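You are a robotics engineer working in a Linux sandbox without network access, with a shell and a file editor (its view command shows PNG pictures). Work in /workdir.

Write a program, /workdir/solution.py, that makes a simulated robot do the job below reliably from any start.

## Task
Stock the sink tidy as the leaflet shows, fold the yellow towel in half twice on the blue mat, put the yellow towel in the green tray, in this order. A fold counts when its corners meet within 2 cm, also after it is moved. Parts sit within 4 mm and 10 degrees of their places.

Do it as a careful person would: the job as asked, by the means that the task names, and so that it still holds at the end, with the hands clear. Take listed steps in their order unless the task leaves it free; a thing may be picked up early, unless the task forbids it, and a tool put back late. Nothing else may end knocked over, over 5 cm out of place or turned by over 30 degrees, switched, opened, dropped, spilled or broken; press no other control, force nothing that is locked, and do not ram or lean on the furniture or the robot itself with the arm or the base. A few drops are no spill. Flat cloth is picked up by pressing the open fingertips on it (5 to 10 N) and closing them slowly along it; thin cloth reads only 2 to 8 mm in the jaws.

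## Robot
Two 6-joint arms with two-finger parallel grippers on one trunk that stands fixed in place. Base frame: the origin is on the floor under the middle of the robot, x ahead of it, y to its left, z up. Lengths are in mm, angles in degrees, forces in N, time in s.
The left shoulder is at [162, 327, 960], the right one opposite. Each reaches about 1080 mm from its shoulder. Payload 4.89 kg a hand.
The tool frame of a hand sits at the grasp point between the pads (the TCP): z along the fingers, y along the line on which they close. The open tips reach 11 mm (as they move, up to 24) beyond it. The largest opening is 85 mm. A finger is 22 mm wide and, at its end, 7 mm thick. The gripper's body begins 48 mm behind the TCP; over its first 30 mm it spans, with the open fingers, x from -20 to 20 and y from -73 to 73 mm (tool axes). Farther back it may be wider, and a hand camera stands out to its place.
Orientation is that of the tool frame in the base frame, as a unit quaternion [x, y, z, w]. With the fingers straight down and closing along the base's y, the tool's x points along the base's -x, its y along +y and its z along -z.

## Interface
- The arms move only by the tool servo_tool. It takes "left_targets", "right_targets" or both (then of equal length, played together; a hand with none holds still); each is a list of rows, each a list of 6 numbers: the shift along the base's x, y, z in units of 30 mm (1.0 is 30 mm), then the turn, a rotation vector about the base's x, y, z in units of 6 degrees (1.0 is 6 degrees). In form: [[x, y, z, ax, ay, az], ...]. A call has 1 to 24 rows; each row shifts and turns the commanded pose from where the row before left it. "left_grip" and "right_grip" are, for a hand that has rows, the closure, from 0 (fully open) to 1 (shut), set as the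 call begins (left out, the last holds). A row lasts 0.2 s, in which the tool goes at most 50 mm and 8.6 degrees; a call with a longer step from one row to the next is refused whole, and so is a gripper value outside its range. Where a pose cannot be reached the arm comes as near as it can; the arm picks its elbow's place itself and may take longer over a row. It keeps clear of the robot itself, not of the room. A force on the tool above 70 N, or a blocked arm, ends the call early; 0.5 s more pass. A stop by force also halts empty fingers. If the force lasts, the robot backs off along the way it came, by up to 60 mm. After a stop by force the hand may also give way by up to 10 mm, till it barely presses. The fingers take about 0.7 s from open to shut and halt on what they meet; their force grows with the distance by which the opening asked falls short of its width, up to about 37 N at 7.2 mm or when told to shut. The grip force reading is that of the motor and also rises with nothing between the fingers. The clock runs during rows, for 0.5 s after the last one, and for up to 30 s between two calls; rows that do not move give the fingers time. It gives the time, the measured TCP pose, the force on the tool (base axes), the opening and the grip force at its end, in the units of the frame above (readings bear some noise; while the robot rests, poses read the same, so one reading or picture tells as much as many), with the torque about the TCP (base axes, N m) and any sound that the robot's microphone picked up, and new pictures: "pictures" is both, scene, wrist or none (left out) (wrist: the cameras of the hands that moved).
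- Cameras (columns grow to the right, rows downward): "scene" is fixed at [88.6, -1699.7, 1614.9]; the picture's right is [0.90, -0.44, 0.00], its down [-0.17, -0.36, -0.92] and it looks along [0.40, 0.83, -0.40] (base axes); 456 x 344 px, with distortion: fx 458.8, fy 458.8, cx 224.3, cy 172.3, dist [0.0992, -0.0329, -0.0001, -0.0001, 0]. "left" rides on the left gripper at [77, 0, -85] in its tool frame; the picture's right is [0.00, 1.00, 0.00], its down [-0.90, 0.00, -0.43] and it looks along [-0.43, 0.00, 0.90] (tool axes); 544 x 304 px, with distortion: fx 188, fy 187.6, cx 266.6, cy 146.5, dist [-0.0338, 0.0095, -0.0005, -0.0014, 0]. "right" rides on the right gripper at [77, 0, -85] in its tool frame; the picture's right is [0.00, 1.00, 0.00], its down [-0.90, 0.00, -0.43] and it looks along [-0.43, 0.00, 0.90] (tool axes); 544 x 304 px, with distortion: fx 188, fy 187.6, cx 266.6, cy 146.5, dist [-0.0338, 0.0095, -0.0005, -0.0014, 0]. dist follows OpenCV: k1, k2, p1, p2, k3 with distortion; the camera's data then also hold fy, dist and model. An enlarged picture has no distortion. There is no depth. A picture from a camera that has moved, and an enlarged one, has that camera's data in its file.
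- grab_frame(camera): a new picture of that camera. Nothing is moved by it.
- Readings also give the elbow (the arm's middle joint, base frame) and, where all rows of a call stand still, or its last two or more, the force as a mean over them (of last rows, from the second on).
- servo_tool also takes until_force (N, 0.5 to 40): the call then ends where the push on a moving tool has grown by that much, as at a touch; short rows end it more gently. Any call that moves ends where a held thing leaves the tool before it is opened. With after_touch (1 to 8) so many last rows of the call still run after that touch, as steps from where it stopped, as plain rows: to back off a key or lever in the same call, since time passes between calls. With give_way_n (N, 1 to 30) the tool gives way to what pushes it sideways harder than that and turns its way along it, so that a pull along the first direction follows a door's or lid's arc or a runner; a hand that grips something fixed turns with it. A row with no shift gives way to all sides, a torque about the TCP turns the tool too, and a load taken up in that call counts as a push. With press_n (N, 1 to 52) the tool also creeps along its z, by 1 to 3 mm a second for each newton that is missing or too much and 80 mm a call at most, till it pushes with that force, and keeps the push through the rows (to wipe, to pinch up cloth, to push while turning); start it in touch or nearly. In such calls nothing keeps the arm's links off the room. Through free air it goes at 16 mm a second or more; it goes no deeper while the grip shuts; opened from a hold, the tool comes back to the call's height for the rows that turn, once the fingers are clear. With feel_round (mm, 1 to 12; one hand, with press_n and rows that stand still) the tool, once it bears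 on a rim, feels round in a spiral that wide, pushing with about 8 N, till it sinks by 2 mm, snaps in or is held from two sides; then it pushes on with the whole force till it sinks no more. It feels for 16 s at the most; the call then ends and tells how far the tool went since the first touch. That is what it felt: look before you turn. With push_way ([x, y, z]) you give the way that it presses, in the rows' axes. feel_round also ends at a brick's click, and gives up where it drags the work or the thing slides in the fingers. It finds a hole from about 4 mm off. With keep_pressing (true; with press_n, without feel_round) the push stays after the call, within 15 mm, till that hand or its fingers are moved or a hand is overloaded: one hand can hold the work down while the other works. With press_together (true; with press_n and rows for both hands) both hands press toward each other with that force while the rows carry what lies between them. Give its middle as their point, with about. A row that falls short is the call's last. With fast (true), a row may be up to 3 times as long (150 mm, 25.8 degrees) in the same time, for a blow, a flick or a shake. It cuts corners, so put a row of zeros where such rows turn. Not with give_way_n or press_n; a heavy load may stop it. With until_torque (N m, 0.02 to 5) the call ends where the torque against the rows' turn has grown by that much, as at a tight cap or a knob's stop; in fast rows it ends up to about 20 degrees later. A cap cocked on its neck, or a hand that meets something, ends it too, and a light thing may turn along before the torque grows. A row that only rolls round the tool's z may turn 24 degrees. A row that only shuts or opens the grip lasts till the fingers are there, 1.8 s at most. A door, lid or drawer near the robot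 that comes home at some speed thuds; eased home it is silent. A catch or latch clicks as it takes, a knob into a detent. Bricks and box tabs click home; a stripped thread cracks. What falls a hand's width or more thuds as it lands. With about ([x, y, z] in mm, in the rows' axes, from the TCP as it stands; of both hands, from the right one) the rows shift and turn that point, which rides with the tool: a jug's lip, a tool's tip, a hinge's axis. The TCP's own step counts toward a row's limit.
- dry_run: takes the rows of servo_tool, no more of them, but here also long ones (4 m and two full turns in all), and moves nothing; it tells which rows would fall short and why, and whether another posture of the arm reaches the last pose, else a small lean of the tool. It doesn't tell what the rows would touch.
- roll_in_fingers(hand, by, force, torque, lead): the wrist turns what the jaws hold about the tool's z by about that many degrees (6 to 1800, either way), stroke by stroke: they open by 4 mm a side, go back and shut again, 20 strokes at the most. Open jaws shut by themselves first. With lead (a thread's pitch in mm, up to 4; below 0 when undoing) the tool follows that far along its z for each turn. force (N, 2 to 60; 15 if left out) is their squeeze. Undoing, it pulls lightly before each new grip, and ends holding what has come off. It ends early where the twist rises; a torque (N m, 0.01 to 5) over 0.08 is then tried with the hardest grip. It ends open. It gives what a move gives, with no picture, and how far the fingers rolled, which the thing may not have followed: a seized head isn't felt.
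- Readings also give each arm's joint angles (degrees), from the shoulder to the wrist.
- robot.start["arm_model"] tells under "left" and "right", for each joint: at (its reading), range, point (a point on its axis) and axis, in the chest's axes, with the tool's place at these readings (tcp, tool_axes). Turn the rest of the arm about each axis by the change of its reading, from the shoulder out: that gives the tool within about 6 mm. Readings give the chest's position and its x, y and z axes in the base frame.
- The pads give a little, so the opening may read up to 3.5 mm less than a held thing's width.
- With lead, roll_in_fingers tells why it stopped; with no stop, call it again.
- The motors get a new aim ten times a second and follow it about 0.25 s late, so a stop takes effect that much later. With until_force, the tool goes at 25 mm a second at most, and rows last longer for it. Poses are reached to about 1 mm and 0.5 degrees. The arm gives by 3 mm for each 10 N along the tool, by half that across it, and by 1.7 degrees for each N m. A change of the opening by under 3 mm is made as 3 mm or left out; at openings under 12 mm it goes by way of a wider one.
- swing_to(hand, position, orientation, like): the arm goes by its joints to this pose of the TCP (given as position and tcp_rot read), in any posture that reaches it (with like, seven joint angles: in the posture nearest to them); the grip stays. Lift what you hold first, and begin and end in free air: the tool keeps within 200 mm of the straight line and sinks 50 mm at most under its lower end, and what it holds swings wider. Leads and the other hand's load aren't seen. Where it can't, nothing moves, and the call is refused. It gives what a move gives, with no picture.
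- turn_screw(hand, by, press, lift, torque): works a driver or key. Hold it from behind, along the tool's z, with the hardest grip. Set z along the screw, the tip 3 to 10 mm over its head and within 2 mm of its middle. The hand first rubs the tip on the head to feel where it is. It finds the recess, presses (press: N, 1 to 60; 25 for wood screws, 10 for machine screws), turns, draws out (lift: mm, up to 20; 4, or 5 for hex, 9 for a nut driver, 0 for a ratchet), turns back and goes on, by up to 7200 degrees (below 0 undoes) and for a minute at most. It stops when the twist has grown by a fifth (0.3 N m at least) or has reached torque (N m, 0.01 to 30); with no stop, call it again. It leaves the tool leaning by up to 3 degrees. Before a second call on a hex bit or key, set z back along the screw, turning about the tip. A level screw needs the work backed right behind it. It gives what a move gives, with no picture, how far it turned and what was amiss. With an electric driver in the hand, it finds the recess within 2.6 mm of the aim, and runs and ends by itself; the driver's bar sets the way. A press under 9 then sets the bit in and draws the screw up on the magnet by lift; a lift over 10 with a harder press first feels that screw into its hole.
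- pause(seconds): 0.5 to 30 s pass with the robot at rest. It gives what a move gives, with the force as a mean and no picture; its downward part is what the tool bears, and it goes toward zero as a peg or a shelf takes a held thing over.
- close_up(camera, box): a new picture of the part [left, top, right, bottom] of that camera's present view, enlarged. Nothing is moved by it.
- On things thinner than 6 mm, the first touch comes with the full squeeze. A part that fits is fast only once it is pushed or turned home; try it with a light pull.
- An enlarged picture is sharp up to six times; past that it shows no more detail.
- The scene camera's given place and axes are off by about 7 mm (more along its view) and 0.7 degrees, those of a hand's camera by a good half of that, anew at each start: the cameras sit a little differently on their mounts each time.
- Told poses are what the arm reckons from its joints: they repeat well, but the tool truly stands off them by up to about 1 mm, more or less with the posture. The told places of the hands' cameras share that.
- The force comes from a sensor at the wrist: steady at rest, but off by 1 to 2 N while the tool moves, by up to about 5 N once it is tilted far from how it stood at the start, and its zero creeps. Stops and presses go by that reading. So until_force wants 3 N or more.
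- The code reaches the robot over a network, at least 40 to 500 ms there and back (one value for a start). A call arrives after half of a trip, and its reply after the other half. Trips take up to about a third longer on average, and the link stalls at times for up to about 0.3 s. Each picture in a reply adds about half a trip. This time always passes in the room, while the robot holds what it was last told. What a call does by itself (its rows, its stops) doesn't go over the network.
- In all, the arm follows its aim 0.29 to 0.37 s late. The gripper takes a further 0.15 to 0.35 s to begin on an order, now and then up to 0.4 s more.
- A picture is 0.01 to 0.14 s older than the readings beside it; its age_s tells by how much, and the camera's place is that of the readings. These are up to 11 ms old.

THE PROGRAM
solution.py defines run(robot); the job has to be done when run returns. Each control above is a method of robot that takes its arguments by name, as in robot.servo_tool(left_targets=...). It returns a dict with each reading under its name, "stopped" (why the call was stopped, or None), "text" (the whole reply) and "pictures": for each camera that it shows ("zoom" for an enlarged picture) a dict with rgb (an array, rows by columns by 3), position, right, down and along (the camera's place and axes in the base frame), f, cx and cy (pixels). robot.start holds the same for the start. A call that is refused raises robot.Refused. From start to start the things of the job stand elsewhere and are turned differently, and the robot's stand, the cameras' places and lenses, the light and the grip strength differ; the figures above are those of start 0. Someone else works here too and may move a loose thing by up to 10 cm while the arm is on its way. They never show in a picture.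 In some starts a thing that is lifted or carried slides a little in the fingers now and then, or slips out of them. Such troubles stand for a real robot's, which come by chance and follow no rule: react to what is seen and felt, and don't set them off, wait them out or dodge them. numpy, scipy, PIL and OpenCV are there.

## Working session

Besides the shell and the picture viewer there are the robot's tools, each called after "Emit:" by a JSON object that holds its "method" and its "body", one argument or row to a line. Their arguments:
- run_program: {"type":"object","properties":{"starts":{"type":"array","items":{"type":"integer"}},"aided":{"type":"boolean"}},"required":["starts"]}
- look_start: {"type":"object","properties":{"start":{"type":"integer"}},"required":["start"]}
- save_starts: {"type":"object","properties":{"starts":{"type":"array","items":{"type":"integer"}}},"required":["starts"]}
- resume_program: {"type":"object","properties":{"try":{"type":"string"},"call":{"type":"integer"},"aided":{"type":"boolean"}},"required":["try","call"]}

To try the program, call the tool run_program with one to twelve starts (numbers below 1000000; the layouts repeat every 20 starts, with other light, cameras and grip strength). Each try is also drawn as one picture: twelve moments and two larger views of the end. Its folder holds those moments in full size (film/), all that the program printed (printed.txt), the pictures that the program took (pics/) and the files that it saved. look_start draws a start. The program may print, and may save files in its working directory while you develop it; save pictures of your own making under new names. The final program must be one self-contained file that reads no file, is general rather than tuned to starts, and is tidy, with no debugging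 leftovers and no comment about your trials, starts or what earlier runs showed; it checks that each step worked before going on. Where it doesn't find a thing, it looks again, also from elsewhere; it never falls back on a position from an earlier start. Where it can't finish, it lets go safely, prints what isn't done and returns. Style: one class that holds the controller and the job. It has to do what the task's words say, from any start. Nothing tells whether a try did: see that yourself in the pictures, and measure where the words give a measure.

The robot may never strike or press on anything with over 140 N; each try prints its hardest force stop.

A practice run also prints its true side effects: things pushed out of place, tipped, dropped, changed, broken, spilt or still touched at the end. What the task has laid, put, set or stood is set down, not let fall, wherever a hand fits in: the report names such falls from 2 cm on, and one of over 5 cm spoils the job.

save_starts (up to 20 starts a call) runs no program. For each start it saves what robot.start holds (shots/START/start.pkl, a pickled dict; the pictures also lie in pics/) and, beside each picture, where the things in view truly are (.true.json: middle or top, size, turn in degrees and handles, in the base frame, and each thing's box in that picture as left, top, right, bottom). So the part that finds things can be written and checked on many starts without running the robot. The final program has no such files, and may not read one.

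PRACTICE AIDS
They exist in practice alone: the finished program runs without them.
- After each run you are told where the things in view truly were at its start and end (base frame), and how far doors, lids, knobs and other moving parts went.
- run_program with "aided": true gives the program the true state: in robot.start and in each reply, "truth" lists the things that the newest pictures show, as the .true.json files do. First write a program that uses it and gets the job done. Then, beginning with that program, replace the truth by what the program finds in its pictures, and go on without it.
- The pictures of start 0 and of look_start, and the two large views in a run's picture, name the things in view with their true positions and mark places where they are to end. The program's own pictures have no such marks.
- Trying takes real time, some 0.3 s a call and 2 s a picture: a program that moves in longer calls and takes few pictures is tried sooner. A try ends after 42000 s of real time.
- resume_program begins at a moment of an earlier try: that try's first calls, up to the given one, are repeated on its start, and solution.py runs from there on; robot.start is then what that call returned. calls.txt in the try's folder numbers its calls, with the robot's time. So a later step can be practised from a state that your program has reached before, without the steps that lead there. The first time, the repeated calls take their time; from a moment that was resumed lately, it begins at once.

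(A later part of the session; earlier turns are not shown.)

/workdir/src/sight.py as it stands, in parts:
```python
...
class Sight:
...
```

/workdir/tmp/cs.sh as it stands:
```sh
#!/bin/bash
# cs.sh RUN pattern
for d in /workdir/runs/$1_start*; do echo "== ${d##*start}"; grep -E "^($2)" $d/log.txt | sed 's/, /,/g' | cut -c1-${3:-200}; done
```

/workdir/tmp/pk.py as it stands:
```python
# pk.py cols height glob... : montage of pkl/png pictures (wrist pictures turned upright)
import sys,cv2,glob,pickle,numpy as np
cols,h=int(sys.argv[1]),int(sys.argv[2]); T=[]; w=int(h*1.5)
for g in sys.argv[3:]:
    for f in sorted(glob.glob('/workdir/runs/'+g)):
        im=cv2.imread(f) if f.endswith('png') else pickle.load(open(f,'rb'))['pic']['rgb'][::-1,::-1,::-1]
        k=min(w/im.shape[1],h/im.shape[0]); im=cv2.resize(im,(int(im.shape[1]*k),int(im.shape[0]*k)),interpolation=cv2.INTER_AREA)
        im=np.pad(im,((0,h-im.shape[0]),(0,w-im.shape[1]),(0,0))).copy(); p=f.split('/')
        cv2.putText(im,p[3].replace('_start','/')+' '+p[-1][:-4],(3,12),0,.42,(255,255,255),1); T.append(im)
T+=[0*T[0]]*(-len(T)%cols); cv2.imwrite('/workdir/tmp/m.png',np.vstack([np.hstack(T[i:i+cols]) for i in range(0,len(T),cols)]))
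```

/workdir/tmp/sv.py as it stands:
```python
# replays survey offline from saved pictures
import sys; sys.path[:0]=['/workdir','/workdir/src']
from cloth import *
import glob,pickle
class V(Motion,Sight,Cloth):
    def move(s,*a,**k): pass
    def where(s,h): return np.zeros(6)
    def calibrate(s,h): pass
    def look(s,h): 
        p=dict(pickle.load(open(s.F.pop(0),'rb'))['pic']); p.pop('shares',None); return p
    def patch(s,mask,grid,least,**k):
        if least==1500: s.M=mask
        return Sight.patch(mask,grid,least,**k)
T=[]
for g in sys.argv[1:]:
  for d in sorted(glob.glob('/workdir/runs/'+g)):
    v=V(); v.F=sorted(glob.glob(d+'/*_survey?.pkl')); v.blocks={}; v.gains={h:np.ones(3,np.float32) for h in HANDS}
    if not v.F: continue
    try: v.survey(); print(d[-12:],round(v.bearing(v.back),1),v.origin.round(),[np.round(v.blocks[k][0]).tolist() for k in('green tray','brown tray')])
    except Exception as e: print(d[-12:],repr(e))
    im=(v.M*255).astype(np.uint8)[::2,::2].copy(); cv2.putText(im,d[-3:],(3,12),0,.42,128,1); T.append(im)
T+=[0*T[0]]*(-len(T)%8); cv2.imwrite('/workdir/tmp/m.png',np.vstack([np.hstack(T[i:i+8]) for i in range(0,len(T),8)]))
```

```bash
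cd /workdir; tmp/cs.sh 061 'VAR|BRINK|PEEK lay_f|QUAD|END fold_once|SHOT|SHEET find_quad' 150 | sed 's/ t [0-9.]* call.*//' | cut -c1-130
```

```text
== 280
VAR {'turn': -45,'nest': 3,'depth': 20,'short': 0,'sag': 45,'drag': 15}
BRINK [624.0,-136.0] [620.2,-136.0] 0.1 0.24
PEEK lay_forward_hang [[270,139,369],[276,-143,413],[272,-154,29],[287,122,41]] 0.07
SHEET find_quad [[101,150,2],[81,-143,6],[257,-163,0],[250,125,13]] 0.56 d12,d03 177 151 spread 350
QUAD flatten [[261,133,9],[254,-161,2],[51,143,14],[11,-143,9]]
END fold_once l False [(0,[23,-2,-87])]
END fold_once r ([-19,-143],9) [(1,[-21,-4,-24])]
END fold_once l False [(0,[22,-2,-85])]
END fold_once r ([-20,-143],9) [(1,[-20,-4,-23])]
END fold_once l False [(0,[22,-2,-86])]
END fold_once r ([-20,-143],9) [(1,[-20,-5,-23])]
END fold_once l False [(0,[23,-3,-86])]
END fold_once r ([-22,-145],11) [(1,[-20,-3,-20])]
== 281
VAR {'turn': -45,'nest': 3,'depth': 20,'short': 0,'sag': 55,'drag': 45}
BRINK [624.0,-116.0] [620.1,-116.0] 0.2 0.2
PEEK lay_forward_hang [[272,139,356],[275,-144,414],[263,-172,37],[309,96,26]] 0.09
SHEET find_quad [[103,145,0],[143,-141,1],[217,-172,0],[219,114,13]] 0.5 d12,d03 80 121 spread 336
QUAD flatten [[228,123,9],[218,-169,3],[23,133,3],[22,-158,8]]
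END fold_once l False [(0,[16,-1,-83])]
END fold_once r ([-15,-139],6) [(1,[-24,-5,-25])]
END fold_once l False [(0,[16,-1,-83])]
END fold_once r ([-15,-140],8) [(1,[-25,-4,-23])]
END fold_once l False [(0,[16,-2,-84])]
END fold_once r ([-16,-141],7) [(1,[-24,-4,-24])]
END fold_once l False [(0,[15,-2,-83])]
END fold_once r ([-15,-141],8) [(1,[-25,-4,-22])]
== 282
VAR {'turn': -45,'nest': 3,'depth': 20,'short': 0,'sag': 35,'drag': 45}
BRINK [624.8,-109.6] [620.0,-109.7] -0.2 0.28
PEEK lay_forward_hang [[270,141,379],[275,-143,414],[263,-147,33],[330,110,47]] 0.09
SHEET find_quad [[112,151,0],[97,-140,2],[218,-150,0],[206,139,12]] 0.51 d12,d03 121 96 spread 319
QUAD flatten [[216,146,5],[217,-147,1],[9,149,13],[8,-144,3]]
END fold_once l False [(0,[15,1,-82])]
END fold_once r ([-15,-136],6) [(1,[-19,-6,-28])]
END fold_once l False [(0,[14,3,-81])]
END fold_once r ([-14,-135],7) [(1,[-19,-6,-29])]
END fold_once l False [(0,[14,3,-81])]
END fold_once r ([-15,-136],5) [(1,[-19,-5,-28])]
END fold_once l False [(0,[15,2,-81])]
END fold_once r ([-14,-137],6) [(1,[-20,-6,-27])]
== 283
VAR {'turn': -45,'nest': 3,'depth': 20,'short': 0,'sag': 55,'drag': 45}
BRINK [677.0,-228.0] [677.0,-231.4] 90.1 0.31
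PEEK lay_forward_hang [[268,140,369],[275,-140,415],[258,-172,34],[309,95,28]] 0.08
SHEET find_quad [[129,147,0],[91,-142,12],[183,-169,0],[203,93,18]] 0.47 d12,d03 97 93 spread 321
QUAD flatten [[211,125,14],[200,-167,5],[12,137,8],[10,-153,10]]
END fold_once l ([-35,156],9) [(0,[0,-12,-63])]
END fold_once r ([-21,-144],4) [(1,[2,3,8])]
END fold_once l ([-16,155],2) [(0,[0,1,0])]
END fold_once r False [(1,[46,12,10])]
END fold_once l ([-17,155],1) [(0,[0,0,0])]
END fold_once r False [(1,[46,11,11])]
END fold_once l ([-17,155],2) [(0,[1,0,0])]
END fold_once r False [(1,[44,11,11])]
== 285
VAR {'turn': -45,'nest': 3,'depth': 20,'short': 0,'sag': 35,'drag': 45}
BRINK [620.0,-217.0] [619.0,-217.0] 0.0 0.24
PEEK lay_forward_hang [[274,136,377],[279,-144,413],[259,-144,31],[275,124,46]] 0.09
SHEET find_quad [[120,142,9],[89,-136,10],[226,-149,0],[204,137,13]] 0.48 d12,d03 138 84 spread 310
QUAD flatten [[213,146,9],[224,-147,2],[5,143,3],[20,-146,8]]
END fold_once l False [(0,[7,-5,-82])]
END fold_once r ([-19,-144],16) [(1,[-24,0,-15])]
END fold_once l False [(0,[6,-5,-81])]
END fold_once r ([-15,-145],39) [(1,[-30,2,-11])]
END fold_once l False [(0,[7,-4,-81])]
END fold_once r ([-20,-145],18) [(1,[-24,2,-13])]
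END fold_once l False [(0,[7,-4,-81])]
END fold_once r ([-20,-145],17) [(1,[-24,1,-14])]
== 286
VAR {'turn': -45,'nest': 3,'depth': 20,'short': 0,'sag': 45,'drag': 15}
BRINK [683.0,-228.0] [683.0,-230.3] 90.5 0.33
PEEK lay_forward_hang [[270,142,377],[275,-142,416],[268,-151,32],[336,82,51]] 0.1
SHEET find_quad [[89,147,1],[83,-143,7],[245,-153,0],[237,136,12]] 0.56 d12,d03 162 149 spread 339
QUAD flatten [[243,141,8],[246,-152,2],[3,145,6],[23,-149,10]]
END fold_once l ([-33,154],12) [(0,[3,-16,-84])]
END fold_once r ([-19,-143],19) [(1,[-27,0,-15])]
END fold_once l ([-33,155],12) [(0,[3,-15,-84])]
END fold_once r ([-23,-144],19) [(1,[-24,1,-11])]
END fold_once l ([-26,156],13) [(0,[-4,-17,-83])]
END fold_once r ([-21,-143],19) [(1,[-26,1,-12])]
END fold_once l ([-33,155],13) [(0,[1,-15,-83])]
END fold_once r ([-21,-143],20) [(1,[-26,1,-12])]
== 287
VAR {'turn': -45,'nest': 3,'depth': 20,'short': 0,'sag': 55,'drag': 45}
BRINK [620.0,-116.0] [620.3,-116.0] 0.1 0.49
PEEK lay_forward_hang [[273,141,355],[274,-145,420],[258,-178,32],[286,94,22]] 0.08
SHEET find_quad [[120,139,9],[104,-146,2],[187,-166,0],[208,111,0]] 0.46 d12,d03 85 93 spread 313
QUAD flatten [[209,128,3],[205,-167,2],[24,137,2],[-4,-147,8]]
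END fold_once l False [(0,[-3,1,-39])]
END fold_once r ([-7,-142],5) [(1,[3,0,8])]
END fold_once l False [(0,[5,-1,-43])]
END fold_once r ([-4,-144],4) [(1,[3,-1,8])]
END fold_once l False [(0,[7,-1,-43])]
END fold_once r ([-4,-144],4) [(1,[2,-1,8])]
END fold_once l False [(0,[8,0,-44])]
END fold_once r ([-5,-144],4) [(1,[2,0,8])]
== 291
VAR {'turn': -45,'nest': 3,'depth': 20,'short': 0,'sag': 55,'drag': 45}
BRINK [624.0,-122.0] [620.2,-122.0] 0.0 0.34
PEEK lay_forward_hang [[272,133,358],[271,-150,431],[254,-158,18],[282,107,21]] 0.08
SHEET find_quad [[74,146,7],[119,-137,1],[235,-161,0],[224,126,12]] 0.53 d12,d03 118 151 spread 347
QUAD flatten [[236,125,9],[229,-168,4],[32,143,11],[0,-152,12]]
END fold_once l ([-24,145],11) [(0,[-14,-5,-81])]
END fold_once r ([-14,-142],4) [(1,[-16,-4,-24])]
END fold_once l ([-48,145],14) [(0,[-2,-2,-21])]
END fold_once r ([13,-143],2) [(1,[0,0,0])]
SHEET find_quad [[-50,143,-21],[13,-143,0],[14,-147,9],[-48,131,-16]] 0.51 d12,d03 10 13 spread 298
QUAD jut_out [[140,188,1],[214,-102,2],[-56,138,13],[13,-158,3]]
SHOT scoop [[-44,129,41],[13,-143,0],[14,-147,9],[-39,128,41]] [('l',0,[3,1,-41]),('l',3,[-2,0,-39])] 2.9 [-33,98,17]
== 293
VAR {'turn': -45,'nest': 3,'depth': 20,'short': 0,'sag': 45,'drag': 15}
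BRINK [622.2,-103.8] [619.5,-103.8] -0.0 0.18
PEEK lay_forward_hang [[267,139,370],[275,-144,413],[261,-152,34],[290,117,42]] 0.08
SHEET find_quad [[67,148,3],[75,-139,2],[245,-165,0],[239,121,13]] 0.55 d12,d03 172 174 spread 360
QUAD flatten [[250,127,7],[244,-166,2],[33,139,19],[-4,-140,7]]
END fold_once l False [(0,[24,0,-84])]
END fold_once r ([-14,-140],7) [(1,[-24,-4,-25])]
END fold_once l False [(0,[22,1,-83])]
END fold_once r ([-16,-141],9) [(1,[-21,-3,-25])]
END fold_once l False [(0,[22,1,-84])]
END fold_once r ([-17,-141],10) [(1,[-21,-4,-24])]
END fold_once l False [(0,[22,0,-83])]
END fold_once r ([-16,-141],12) [(1,[-24,-4,-21])]
== 295
VAR {'turn': -45,'nest': 3,'depth': 20,'short': 0,'sag': 45,'drag': 15}
== 296
VAR {'turn': -45,'nest': 3,'depth': 20,'short': 0,'sag': 35,'drag': 45}
BRINK [624.0,-239.0] [621.3,-239.0] 0.3 0.43
PEEK lay_forward_hang [[273,138,378],[275,-143,418],[261,-138,29],[280,136,49]] 0.08
SHEET find_quad [[87,146,2],[94,-144,2],[232,-142,0],[202,143,13]] 0.49 d12,d03 138 116 spread 322
QUAD flatten [[212,154,9],[232,-137,2],[3,144,4],[27,-142,12]]
END fold_once l False [(0,[11,-4,-80])]
END fold_once r ([-17,-142],18) [(1,[-27,-4,-17])]
END fold_once l False [(0,[11,-3,-80])]
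END fold_once r ([-21,-143],15) [(1,[-23,-3,-18])]
END fold_once l False [(0,[11,-3,-79])]
END fold_once r ([-21,-143],15) [(1,[-23,-3,-17])]
END fold_once l False [(0,[11,-4,-80])]
END fold_once r ([-17,-143],18) [(1,[-27,-4,-17])]
== 298
VAR {'turn': -45,'nest': 3,'depth': 20,'short': 0,'sag': 35,'drag': 45}
BRINK [675.0,-228.0] [675.0,-230.3] 89.7 0.35
PEEK lay_forward_hang [[267,143,387],[277,-141,415],[290,-152,33],[286,126,50]] 0.07
SHEET find_quad [[118,150,4],[130,-139,2],[215,-157,0],[207,132,12]] 0.52 d12,d03 87 91 spread 322
QUAD flatten [[213,136,8],[213,-157,3],[5,138,3],[5,-154,6]]
END fold_once l ([-28,155],8) [(0,[-5,-17,-84])]
END fold_once r ([-20,-144],12) [(1,[-21,-2,-21])]
END fold_once l ([-43,146],2) [(0,[0,-1,-4])]
END fold_once r ([25,-141],4) [(1,[3,2,8])]
END fold_once l ([-47,147],10) [(0,[-1,-4,-32])]
END fold_once r ([1,-145],2) [(1,[4,3,9])]
END fold_once l ([-39,146],2) [(0,[1,-1,-3])]
END fold_once r ([31,-141],3) [(1,[3,2,9])]
```

```bash
cd /workdir && tail -42 runs/061_start291/log.txt | cut -c1-220; ls runs/061_start291; cat > tmp/sv2.py <<'EOF'
import sys; sys.argv=['x','061_start295']; exec(open('/workdir/tmp/sv.py').read().replace("if least==1500: s.M=mask","s.M=mask; r=Sight.patch(mask,grid,least,**k); print(least,mask.sum(),r)"))
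EOF
python3 tmp/sv2.py; python3 tmp/pk.py 4 250 '061_start295/*survey*.pkl' '061_start291/02[1-9]*.p*'
```

```text
  mv scoop 204.4 {'l': [587, -51, 730, 14, 13, -50]} [('l', [-13, 357])] ap 412 err [0.4] gap [55.9, 85.3] 
  mv scoop 206.5 {'l': [587, -51, 758, 14, 13, -50]} [('l', [-14, 357])] ap 411 err [0.3] gap [55.9, 85.3] 
  jaws 0 [(2.9, 23.1)]
SHOT scoop [[-44, 129, 41], [13, -143, 0], [14, -147, 9], [-39, 128, 41]] [('l', 0, [3, 1, -41]), ('l', 3, [-2, 0, -39])] 2.9 [-33, 98, 17] t 209.2 call 94
  mv travel 214.1 {'r': [746, 15, 821, 14, 1, -2]} [('r', [26, 101])] ap 85 err [1.1] gap [2.9, 50.4] 
 pic 025_fold_twicer call 96
END fold_twice r ([141, 192], 1) []
  mv travel 216.4 {'r': [747, 19, 791, 14, 1, -2]} [('r', [12, 101])] ap 70 err [0.4] gap [2.9, 50.4] 
  mv pinch 218.4 {'r': [747, 19, 759, 14, 1, -2]} [('r', [5, 103])] ap 56 err [0.5] gap [2.9, 50.4] 
  mv pinch 220.1 {'r': [747, 19, 741, 14, 1, -2]} [('r', [-5, 106])] ap 51 err [3.0] gap [2.9, 50.7] 
   press 221.9 [[3.5, 1.7, 51.2, 9.3, -1.2]]
   press 223.8 [[2.9, 0.8, 51.2, 9.1, -1.2]]
   press 225.7 [[2.5, -0.2, 51.2, 9.2, -1.2]]
   press 227.5 [[2.0, -1.1, 51.2, 8.6, -1.2]]
   press 229.3 [[1.5, -2.4, 51.2, 8.3, -1.2]]
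   press 231.1 [[0.9, -3.3, 50.7, 9.3, -1.2]]
   press 233.0 [[0.5, -2.8, 37.7, 8.6, 0.4]]
   press 235.0 [[1.3, -2.3, 29.1, 9.7, -0.2]]
   press 237.4 [[2.1, -0.4, 16.1, 10.9, -0.3]]
   press 239.2 [[2.1, 1.5, 1.3, 9.6, 0.8]]
  mv pinch 241.1 {'r': [753, -1, 746, 15, 1, -1]} [('r', [24, 115])] ap 59 err [3.6] gap [2.9, 1.3] 
PINCH (2, 50) {'r': ([132, 147, 2], [15, 1, -1], 1.3)} t 241.1 call 110
  mv follow 246.1 {'l': [624, -220, 797, 15, 0, 0], 'r': [793, -173, 797, 15, -11, -4]} [('l', [15, 67]), ('r', [16, 59])] ap 19 err [0.8, 1.6] gap [2.9, 0.8] 
   ! 249.1 stopped in row 6 (right hand): the held thing left the tool; the comma []
  mv follow 250.7 {'l': [634, -262, 753, 16, 0, 0], 'r': [803, -216, 753, 16, -12, -3]} [('l', [40, 33]), ('r', [59, 87])] ap 23 err [2.0, 0.5] gap [2.9, 0.0] 
FAIL Trouble('the towel slipped out of the fingers')  fold_towel
    self.fold_twice()
    ~~~~~~~~~~~~~~~^^
  File "/workdir/src/cloth.py", line 621, in fold_twice
    self.land({hand: q + [*way * (inset - self.variant["short"]), 0, 0, 0, 0] for hand, q in over(far, 1, 0).items()}, way, inset)
    ~~~~~~~~~^^^^^^^^^^^^^^^^^^^^^^^^^^^^^^^^^^^^^^^^^^^^^^^^^^^^^^^^^^^^^^^^^^^^^^^^^^^^^^^^^^^^^^^^^^^^^^^^^^^^^^^^^^^^^^^^^^^^^
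  File "/workdir/src/cloth.py", line 482, in land
    self.glide(poses, way, [(-inset - 8, 27), (-inset, 13)], step=16, rest=1)
    ~~~~~~~~~~^^^^^^^^^^^^^^^^^^^^^^^^^^^^^^^^^^^^^^^^^^^^^^^^^^^^^^^^^^^^^^^
  File "/workdir/dev6.py", line 38, in glide
    super().glide(poses,way,path,**k); who=sys._getframe(1).f_code.co_name
    ~~~~~~~~~~~~~^^^^^^^^^^^^^^^^^^^^
  File "/workdir/src/cloth.py", line 237, in glide
    raise Trouble("the towel slipped out of the fingers")
motion.Trouble: the towel slipped out of the fingers

PEEK fail [[12, -113, 55], [18, -149, 0], [19, -153, 2], [16, -113, 52]] 0.24
001_calibratel.pkl
002_surveyl.pkl
003_calibrater.pkl
004_surveyr.pkl
005_surveyl.pkl
006_surveyr.pkl
007_calibratel.pkl
008_find_brinkl.pkl
009_spread_outl.pkl
010_spread_outl.pkl
011_straddlel.pkl
012_take_firstr.pkl
013_take_firstr.pkl
014_taut.png
015_lay_forward_hang.png
016_find_quadr.pkl
017_take_edgel.pkl
018_take_edger.pkl
019_fold_oncel.pkl
020_fold_oncer.pkl
021_fold_oncel.pkl
022_fold_oncer.pkl
023_find_quadr.pkl
024_scoop.png
025_fold_twicer.pkl
026_fail.png
calls.txt
film
film.png
log.txt
pics
printed.txt
solution.py
1500 4005 (array([ 718., -290.]), 90.0, (516.0, 196.0))
1500 8944 (array([ 851.99987793, -290.        ]), 90.0, (515.9998779296875, 463.99993896484375))
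500 3567 (array([ 883.33123779, -306.95742798]), 156.37062072753906, (277.3666076660156, 215.29696655273438))
500 0 None
1500 11111 (array([ 854.22839355, -190.13305664]), 89.53038024902344, (719.4840087890625, 465.1974792480469))
500 3519 (array([ 883.34307861, -307.31097412]), 156.25050354003906, (277.08416748046875, 214.84274291992188))
500 386 None
1500 8551 (array([ 852., -278.]), 90.0, (540.0, 464.0))
500 3490 (array([ 882.59802246, -307.15466309]), 156.03750610351562, (277.7987060546875, 214.03497314453125))
500 0 None
061_start295 Trouble('the mat with its two trays was not found')
```

View /workdir/tmp/m.png

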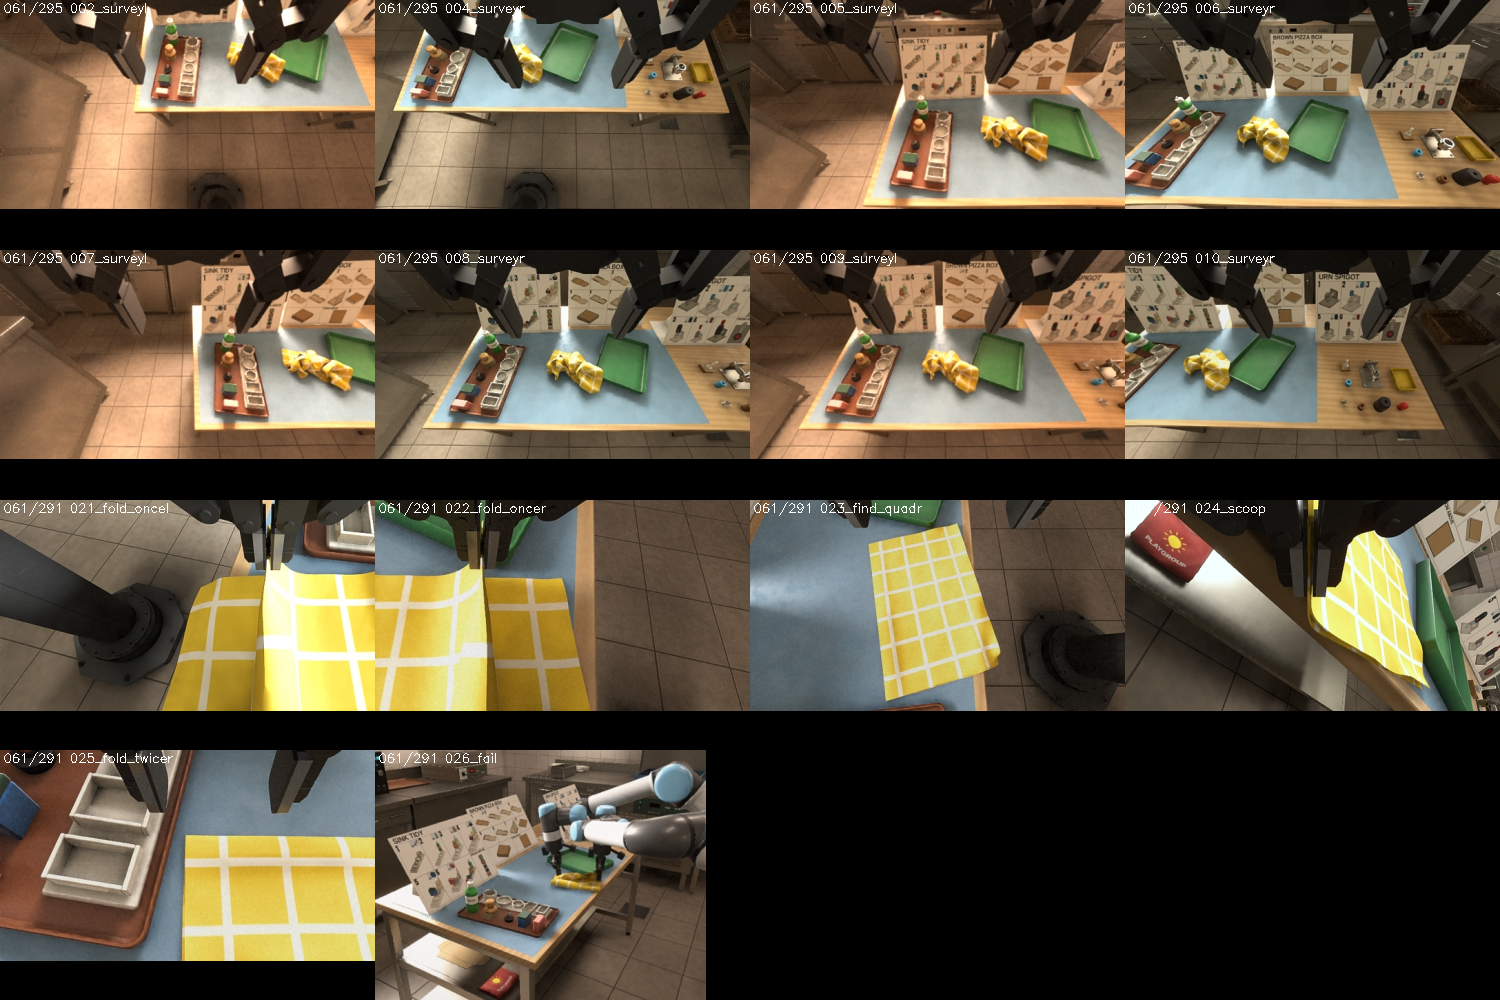

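```bash
cd /workdir; wc -l src/*.py; cat src/motion.py
```

```text
  660 src/cloth.py
  223 src/motion.py
  334 src/sight.py
  177 src/tidy.py
   74 src/towel.py
 1468 total
import numpy as np
from scipy.spatial.transform import Rotation as Rot

HANDS = ("left", "right")
SIDE = {"left": 1, "right": -1}
OTHER = {"left": "right", "right": "left"}
TABLE = 740.0
TIP = 24.0
DOWN = Rot.from_quat([0, 1, 0, 0])
STILL = [[0.0] * 6]
UP = np.array([0.0, 0.0, 1.0])


class Trouble(Exception):
    """A step did not go as planned."""


class Motion:
    # A pose is [x, y, z, yaw, lean x, lean y]: the place of the shut fingertips, the turn of the hand about
    # the vertical, and the angles by which the fingers point away from straight down.

    @staticmethod
    def heading(angle):
        return np.array([np.cos(np.radians(angle)), np.sin(np.radians(angle))])

    @staticmethod
    def bearing(v):
        return float(np.degrees(np.arctan2(v[1], v[0])))

    @staticmethod
    def unit(v):
        return np.asarray(v, float) / np.linalg.norm(v)

    @staticmethod
    def pose(xy, z, yaw=0.0, lean=(0.0, 0.0)):
        return np.array([xy[0], xy[1], z, yaw, lean[0], lean[1]], float)

    @staticmethod
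    def rotation(q):
        q = np.asarray(q)
        zero = np.zeros_like(q[..., 3])
        lean = Rot.from_rotvec(np.stack([q[..., 5], -q[..., 4], zero], -1), degrees=True)
        return lean * Rot.from_rotvec(np.stack([zero, zero, q[..., 3]], -1), degrees=True) * DOWN

    def where(self, hand):
        rot = Rot.from_quat(self.state[hand + "_tcp_rot"])
        z = rot.apply(UP)
        lean = z[:2] / max(1e-9, np.hypot(*z[:2])) * np.degrees(np.arccos(np.clip(-z[2], -1, 1)))
        yaw = (self.rotation([0, 0, 0, 0, *lean]) * DOWN.inv()).inv() * rot * DOWN.inv()
        joints = self.state[hand + "_joint angles"]
        rough = (joints[6] - joints[0]) * SIDE[hand]
        yaw = rough + (yaw.as_rotvec(degrees=True)[2] - rough + 180) % 360 - 180
        return np.r_[self.state[hand + "_position"] + TIP * z, yaw, lean]

    def arm(self, hand, poses, gap):
        """Balls (centres, radii) that cover the arm at each pose, and how far it is from full stretch."""
        poses = np.atleast_2d(poses)
        axes = self.rotation(poses).as_matrix()
        z, side = axes[:, :, 2], SIDE[hand]
        tcp = poses[:, :3] - TIP * z
        base = np.array([60.0, 420.0 * side, 960.0])
        wrist = tcp - 242 * z
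        reach = np.maximum(np.hypot(*(wrist - base)[:, :2].T), 140)
        turn = np.arctan2(*(wrist - base)[:, 1::-1].T) + side * np.arcsin(134 / reach)
        ahead = np.c_[np.cos(turn), np.sin(turn), 0 * turn]
        across = np.cross(UP, ahead)
        inward = -side * across
        link = np.cross(z, across)
        link /= np.linalg.norm(link, axis=1)[:, None]
        joint = wrist - 100 * link - 134 * inward
        span = np.linalg.norm(joint - base, axis=1)
        along = (joint - base) / span[:, None]
        short = np.clip(span, 60, 816)
        part = (425 ** 2 - 392 ** 2 + short ** 2) / (2 * short)
        elbow = base + along * part[:, None] + np.cross(along, across) * np.sqrt(np.maximum(425 ** 2 - part ** 2, 0))[:, None]
        half = gap / 2
        body = [(0, s * y, back, r) for s in (1, -1) for y, back, r in
                ((half + 5, 5, 12), (half + 9, -20, 14), (half * 0.55 + 28, -52, 21), (32, -80, 21))]
        body += [(0, 0, -85, 34), (0, 0, -120, 40), (0, 0, -160, 42), (0, 0, -200, 42), (0, 0, -242, 44),
                 (0, 0, -265, 42), (77, 0, -95, 27), (50, 0, -115, 22)]
        body = np.array(body, float)
        balls = [tcp[:, None] + np.einsum("nij,kj->nki", axes, body[:, :3])]
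        radii = list(body[:, 3])
        for start, end, count, radius in ((wrist - 120 * link, wrist - 40 * link, 3, 43),
                                          (joint - 15 * inward, joint + 90 * inward, 3, 43),
                                          (joint, elbow, 9, 44), (elbow, elbow + 140 * inward, 3, 62),
                                          (elbow + 138 * inward, base + 138 * inward, 7, 56)):
            balls.append(start[:, None] + (end - start)[:, None] * np.linspace(0, 1, count)[:, None])
            radii += [radius] * count
        twist = np.abs(poses[:, 3] - np.degrees(turn))
        return np.concatenate(balls, 1), np.array(radii), np.minimum(817 - span, 3 * (175 - twist))

    def room(self, hand, poses, gap):
        """The least distance, at each pose, of the arm from the room's things, and from the end of its reach."""
        balls, radii, slack = self.arm(hand, poses, gap)
        balls, radii = balls[:, :-10], radii[:-10]
        free = (balls[:, :, 2] - radii - TABLE)[:, [2, 3, *range(6, len(radii))]].min(1)
        return np.minimum(free, (self.distance(balls) - radii).min(1)), slack

    def distance(self, points):
        """How far points are from the things on the table."""
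        least = np.full(points.shape[:-1], 999.0)
        for centre, angle, size, top in self.blocks.values():
            c, s = self.heading(angle)
            d = points[..., :2] - centre
            out = np.stack([np.abs(d @ [c, s]) - size[0] / 2, np.abs(d @ [-s, c]) - size[1] / 2, points[..., 2] - top], -1)
            least = np.minimum(least, np.linalg.norm(np.maximum(out, 0), axis=-1) + np.minimum(out.max(-1), 0))
        return least

    def apart(self, left, right, gap):
        """The least distance between the arms for each pair of poses."""
        a, radii, _ = self.arm("left", left, gap)
        b = self.arm("right", right, gap)[0]
        square = (a * a).sum(-1)[:, :, None] + (b * b).sum(-1)[:, None] - 2 * a @ b.transpose(0, 2, 1)
        return (np.sqrt(np.maximum(square, 0)) - radii[:, None] - radii).min((1, 2))

    def servo(self, **order):
        self.state.update(self.robot.servo_tool(**order))
        return self.state

    def spread(self, ways, step, turn=8.2):
        """The poses, row by row, that lead the hands through their waypoints together."""
        rows = {hand: [self.where(hand)] for hand in ways}
        for goals in zip(*ways.values()):
            count = 1.0
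            for hand, goal in zip(ways, goals):
                fine = np.linspace(rows[hand][-1], goal, 9)
                rots = self.rotation(fine)
                shifts = np.linalg.norm(np.diff(fine[:, :3] - TIP * rots.apply(UP), axis=0), axis=1)
                angles = np.degrees((rots[1:] * rots[:-1].inv()).magnitude())
                count = max(count, 8 * shifts.max() / step, 8 * angles.max() / turn)
            count = int(np.ceil(count))
            for hand, goal in zip(ways, goals):
                rows[hand] += list(np.linspace(rows[hand][-1], goal, count + 1)[1:])
        return {hand: np.array(poses) for hand, poses in rows.items()}

    def move(self, ways, step=46, gap=None, rest=0, **options):
        """Leads each hand through its waypoints. Returns why the move was stopped, or None. It goes on where the
        robot only takes something to have left the fingers: the opening tells that better."""
        plan = self.spread(ways, step)
        while True:
            count = len(plan[next(iter(ways))]) - 1
            size = int(np.ceil((count + rest) / np.ceil((count + rest) / 24)))
            order = {} if gap is None else {hand + "_grip": max(0.0, 1 - gap / 85) for hand in ways}
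            for hand, poses in plan.items():
                rots = self.rotation(poses)
                shifts = np.diff(poses[:, :3] - TIP * rots.apply(UP), axis=0) / 30
                turns = (rots[1:] * rots[:-1].inv()).as_rotvec(degrees=True) / 6
                order[hand + "_targets"] = (np.c_[shifts, turns].tolist() + STILL * rest)[:size]
            stopped = self.servo(**order, **options)["stopped"]
            if stopped and "left the tool" in stopped:
                row = np.argmin(sum(np.linalg.norm(poses[:size + 1] - self.where(hand), axis=1) for hand, poses in plan.items()))
                plan = self.spread({hand: poses[min(row + 1, count):] for hand, poses in plan.items()}, step + 1)
            elif stopped:
                return stopped
            elif size < count:
                plan = {hand: poses[size:] for hand, poses in plan.items()}
            else:
                return "fell short" if max(np.linalg.norm((self.where(hand) - ways[hand][-1])[:3]) for hand in ways) > 15 else None

    def options(self, hand, q, way=None, gap=0.0, flip=False):
        """The best poses, with their costs, that lean a pose along `way` or turn it by half turns till it is in
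        reach and clear."""
        outward = self.unit(q[:2] - [60, 420 * SIDE[hand]])
        way = outward if way is None else way
        lean, turn = (a.ravel() for a in np.meshgrid(np.arange(-36.0, 64, 4), np.arange(-360, 361, 180) if flip else 0))
        poses = q + np.c_[np.zeros((len(lean), 3)), turn, np.outer(lean, way)]
        free, slack = self.room(hand, poses, gap)
        cost = np.abs(lean) + 4 * np.maximum(0, 13 - slack) + 4 * np.maximum(0, 14 - free)
        cost += flip * (np.abs(poses[:, 3]) + np.abs(poses[:, 3] - self.where(hand)[3])) / 30
        poses[:, :2] -= np.outer(np.clip(6 - slack, 0, 40), outward)
        best = np.argsort(cost)[:12 + 12 * flip]
        return poses[best], cost[best]

    def fit(self, wishes, gap=0.0, flip=False):
        """For {hand: (pose, way to lean)}: the best poses that also keep the arms apart."""
        (left, first), (right, second) = (self.options(hand, *wishes[hand], gap, flip) if hand in wishes else
                                          (self.where(hand)[None], np.zeros(1)) for hand in HANDS)
        i, j = np.indices((len(left), len(right))).reshape(2, -1)
        k = np.argmin(first[i] + second[j] + 2 * np.maximum(0, [[10], [22]] - self.apart(left[i], right[j], gap)).sum(0))
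        return {hand: q for hand, q in zip(HANDS, (left[i[k]], right[j[k]])) if hand in wishes}

    def follow(self, wishes, **options):
        """Moves through a list of wishes as fit takes them."""
        steps = [self.fit(wish, options.get("gap") or 0.0) for wish in wishes]
        return self.move({hand: [step[hand] for step in steps] for hand in steps[0]}, **options)

    def travel(self, hand, goal, gap, least=0.0):
        """Takes an empty hand to a pose: over the things on the table, clear of the other arm and no lower than `least`."""
        now, other = self.where(hand), self.where(OTHER[hand])
        home = self.unit([60, 420 * SIDE[hand]] - (now + goal)[:2] / 2)
        bow = np.outer([0, 0.8, 1, 0.8, 0], [*home, 0, 0, 0, 0])
        plans = []
        for rise, wide in sorted(np.ndindex(10, 3), key=sum):
            z = max(least, min(now[2], goal[2])) + 35 * rise
            for ends in ([max(z, now[2]), max(z, goal[2])], [z, z]):
                over = np.linspace(np.r_[now[:2], ends[0], now[3:]], np.r_[goal[:2], ends[1], goal[3:]], 5) + 90 * wide * bow
                over = [q if slack > 8 else self.options(hand, q, None, gap)[0][0] for q, slack in zip(over, self.arm(hand, over, gap)[2])]
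                way = np.array([now, *over, goal])
                poses = np.linspace(way[:-1], way[1:], 6, axis=1).reshape(-1, 6)
                free, slack = self.room(hand, poses[6:-6], gap)
                pair = (poses, other[None]) if hand == "left" else (other[None], poses)
                fault = max(0, 12 - free.min()) + max(0, 10 - self.apart(*pair, gap)[1:-1].min()) + max(0, 2 - slack.min())
                plans.append((40 * fault + np.linalg.norm(np.diff(way[:, :3], axis=0), axis=1).sum(), way))
            if min(cost for cost, _ in plans) < np.abs(goal - now)[:3].sum() + 70 * (rise + wide):
                break
        way = min(plans, key=lambda plan: plan[0])[1]
        bends = np.abs(np.diff(way, 2, axis=0)).max(1) > 1e-6
        way = [q for q, before, bend in zip(way[1:], way, [*bends, True]) if bend and np.abs(q - before).max() > 1]
        self.must(self.move({hand: way or [goal]}, gap=gap, rest=1))

    @staticmethod
    def must(stopped):
        if stopped and "left the tool" not in stopped:
            raise Trouble("a move ended early: " + stopped)

    def park(self, hand):
        """Takes an empty hand out of the way."""
        self.travel(hand, self.pose((430, 470 * SIDE[hand]), 1090), self.state[hand + "_finger_gap"])

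    def jaws(self, hands, gap, rows=1):
        order = {hand + "_targets": STILL * rows for hand in hands}
        self.servo(**order, **{hand + "_grip": max(0.0, 1 - gap / 85) for hand in hands})
```

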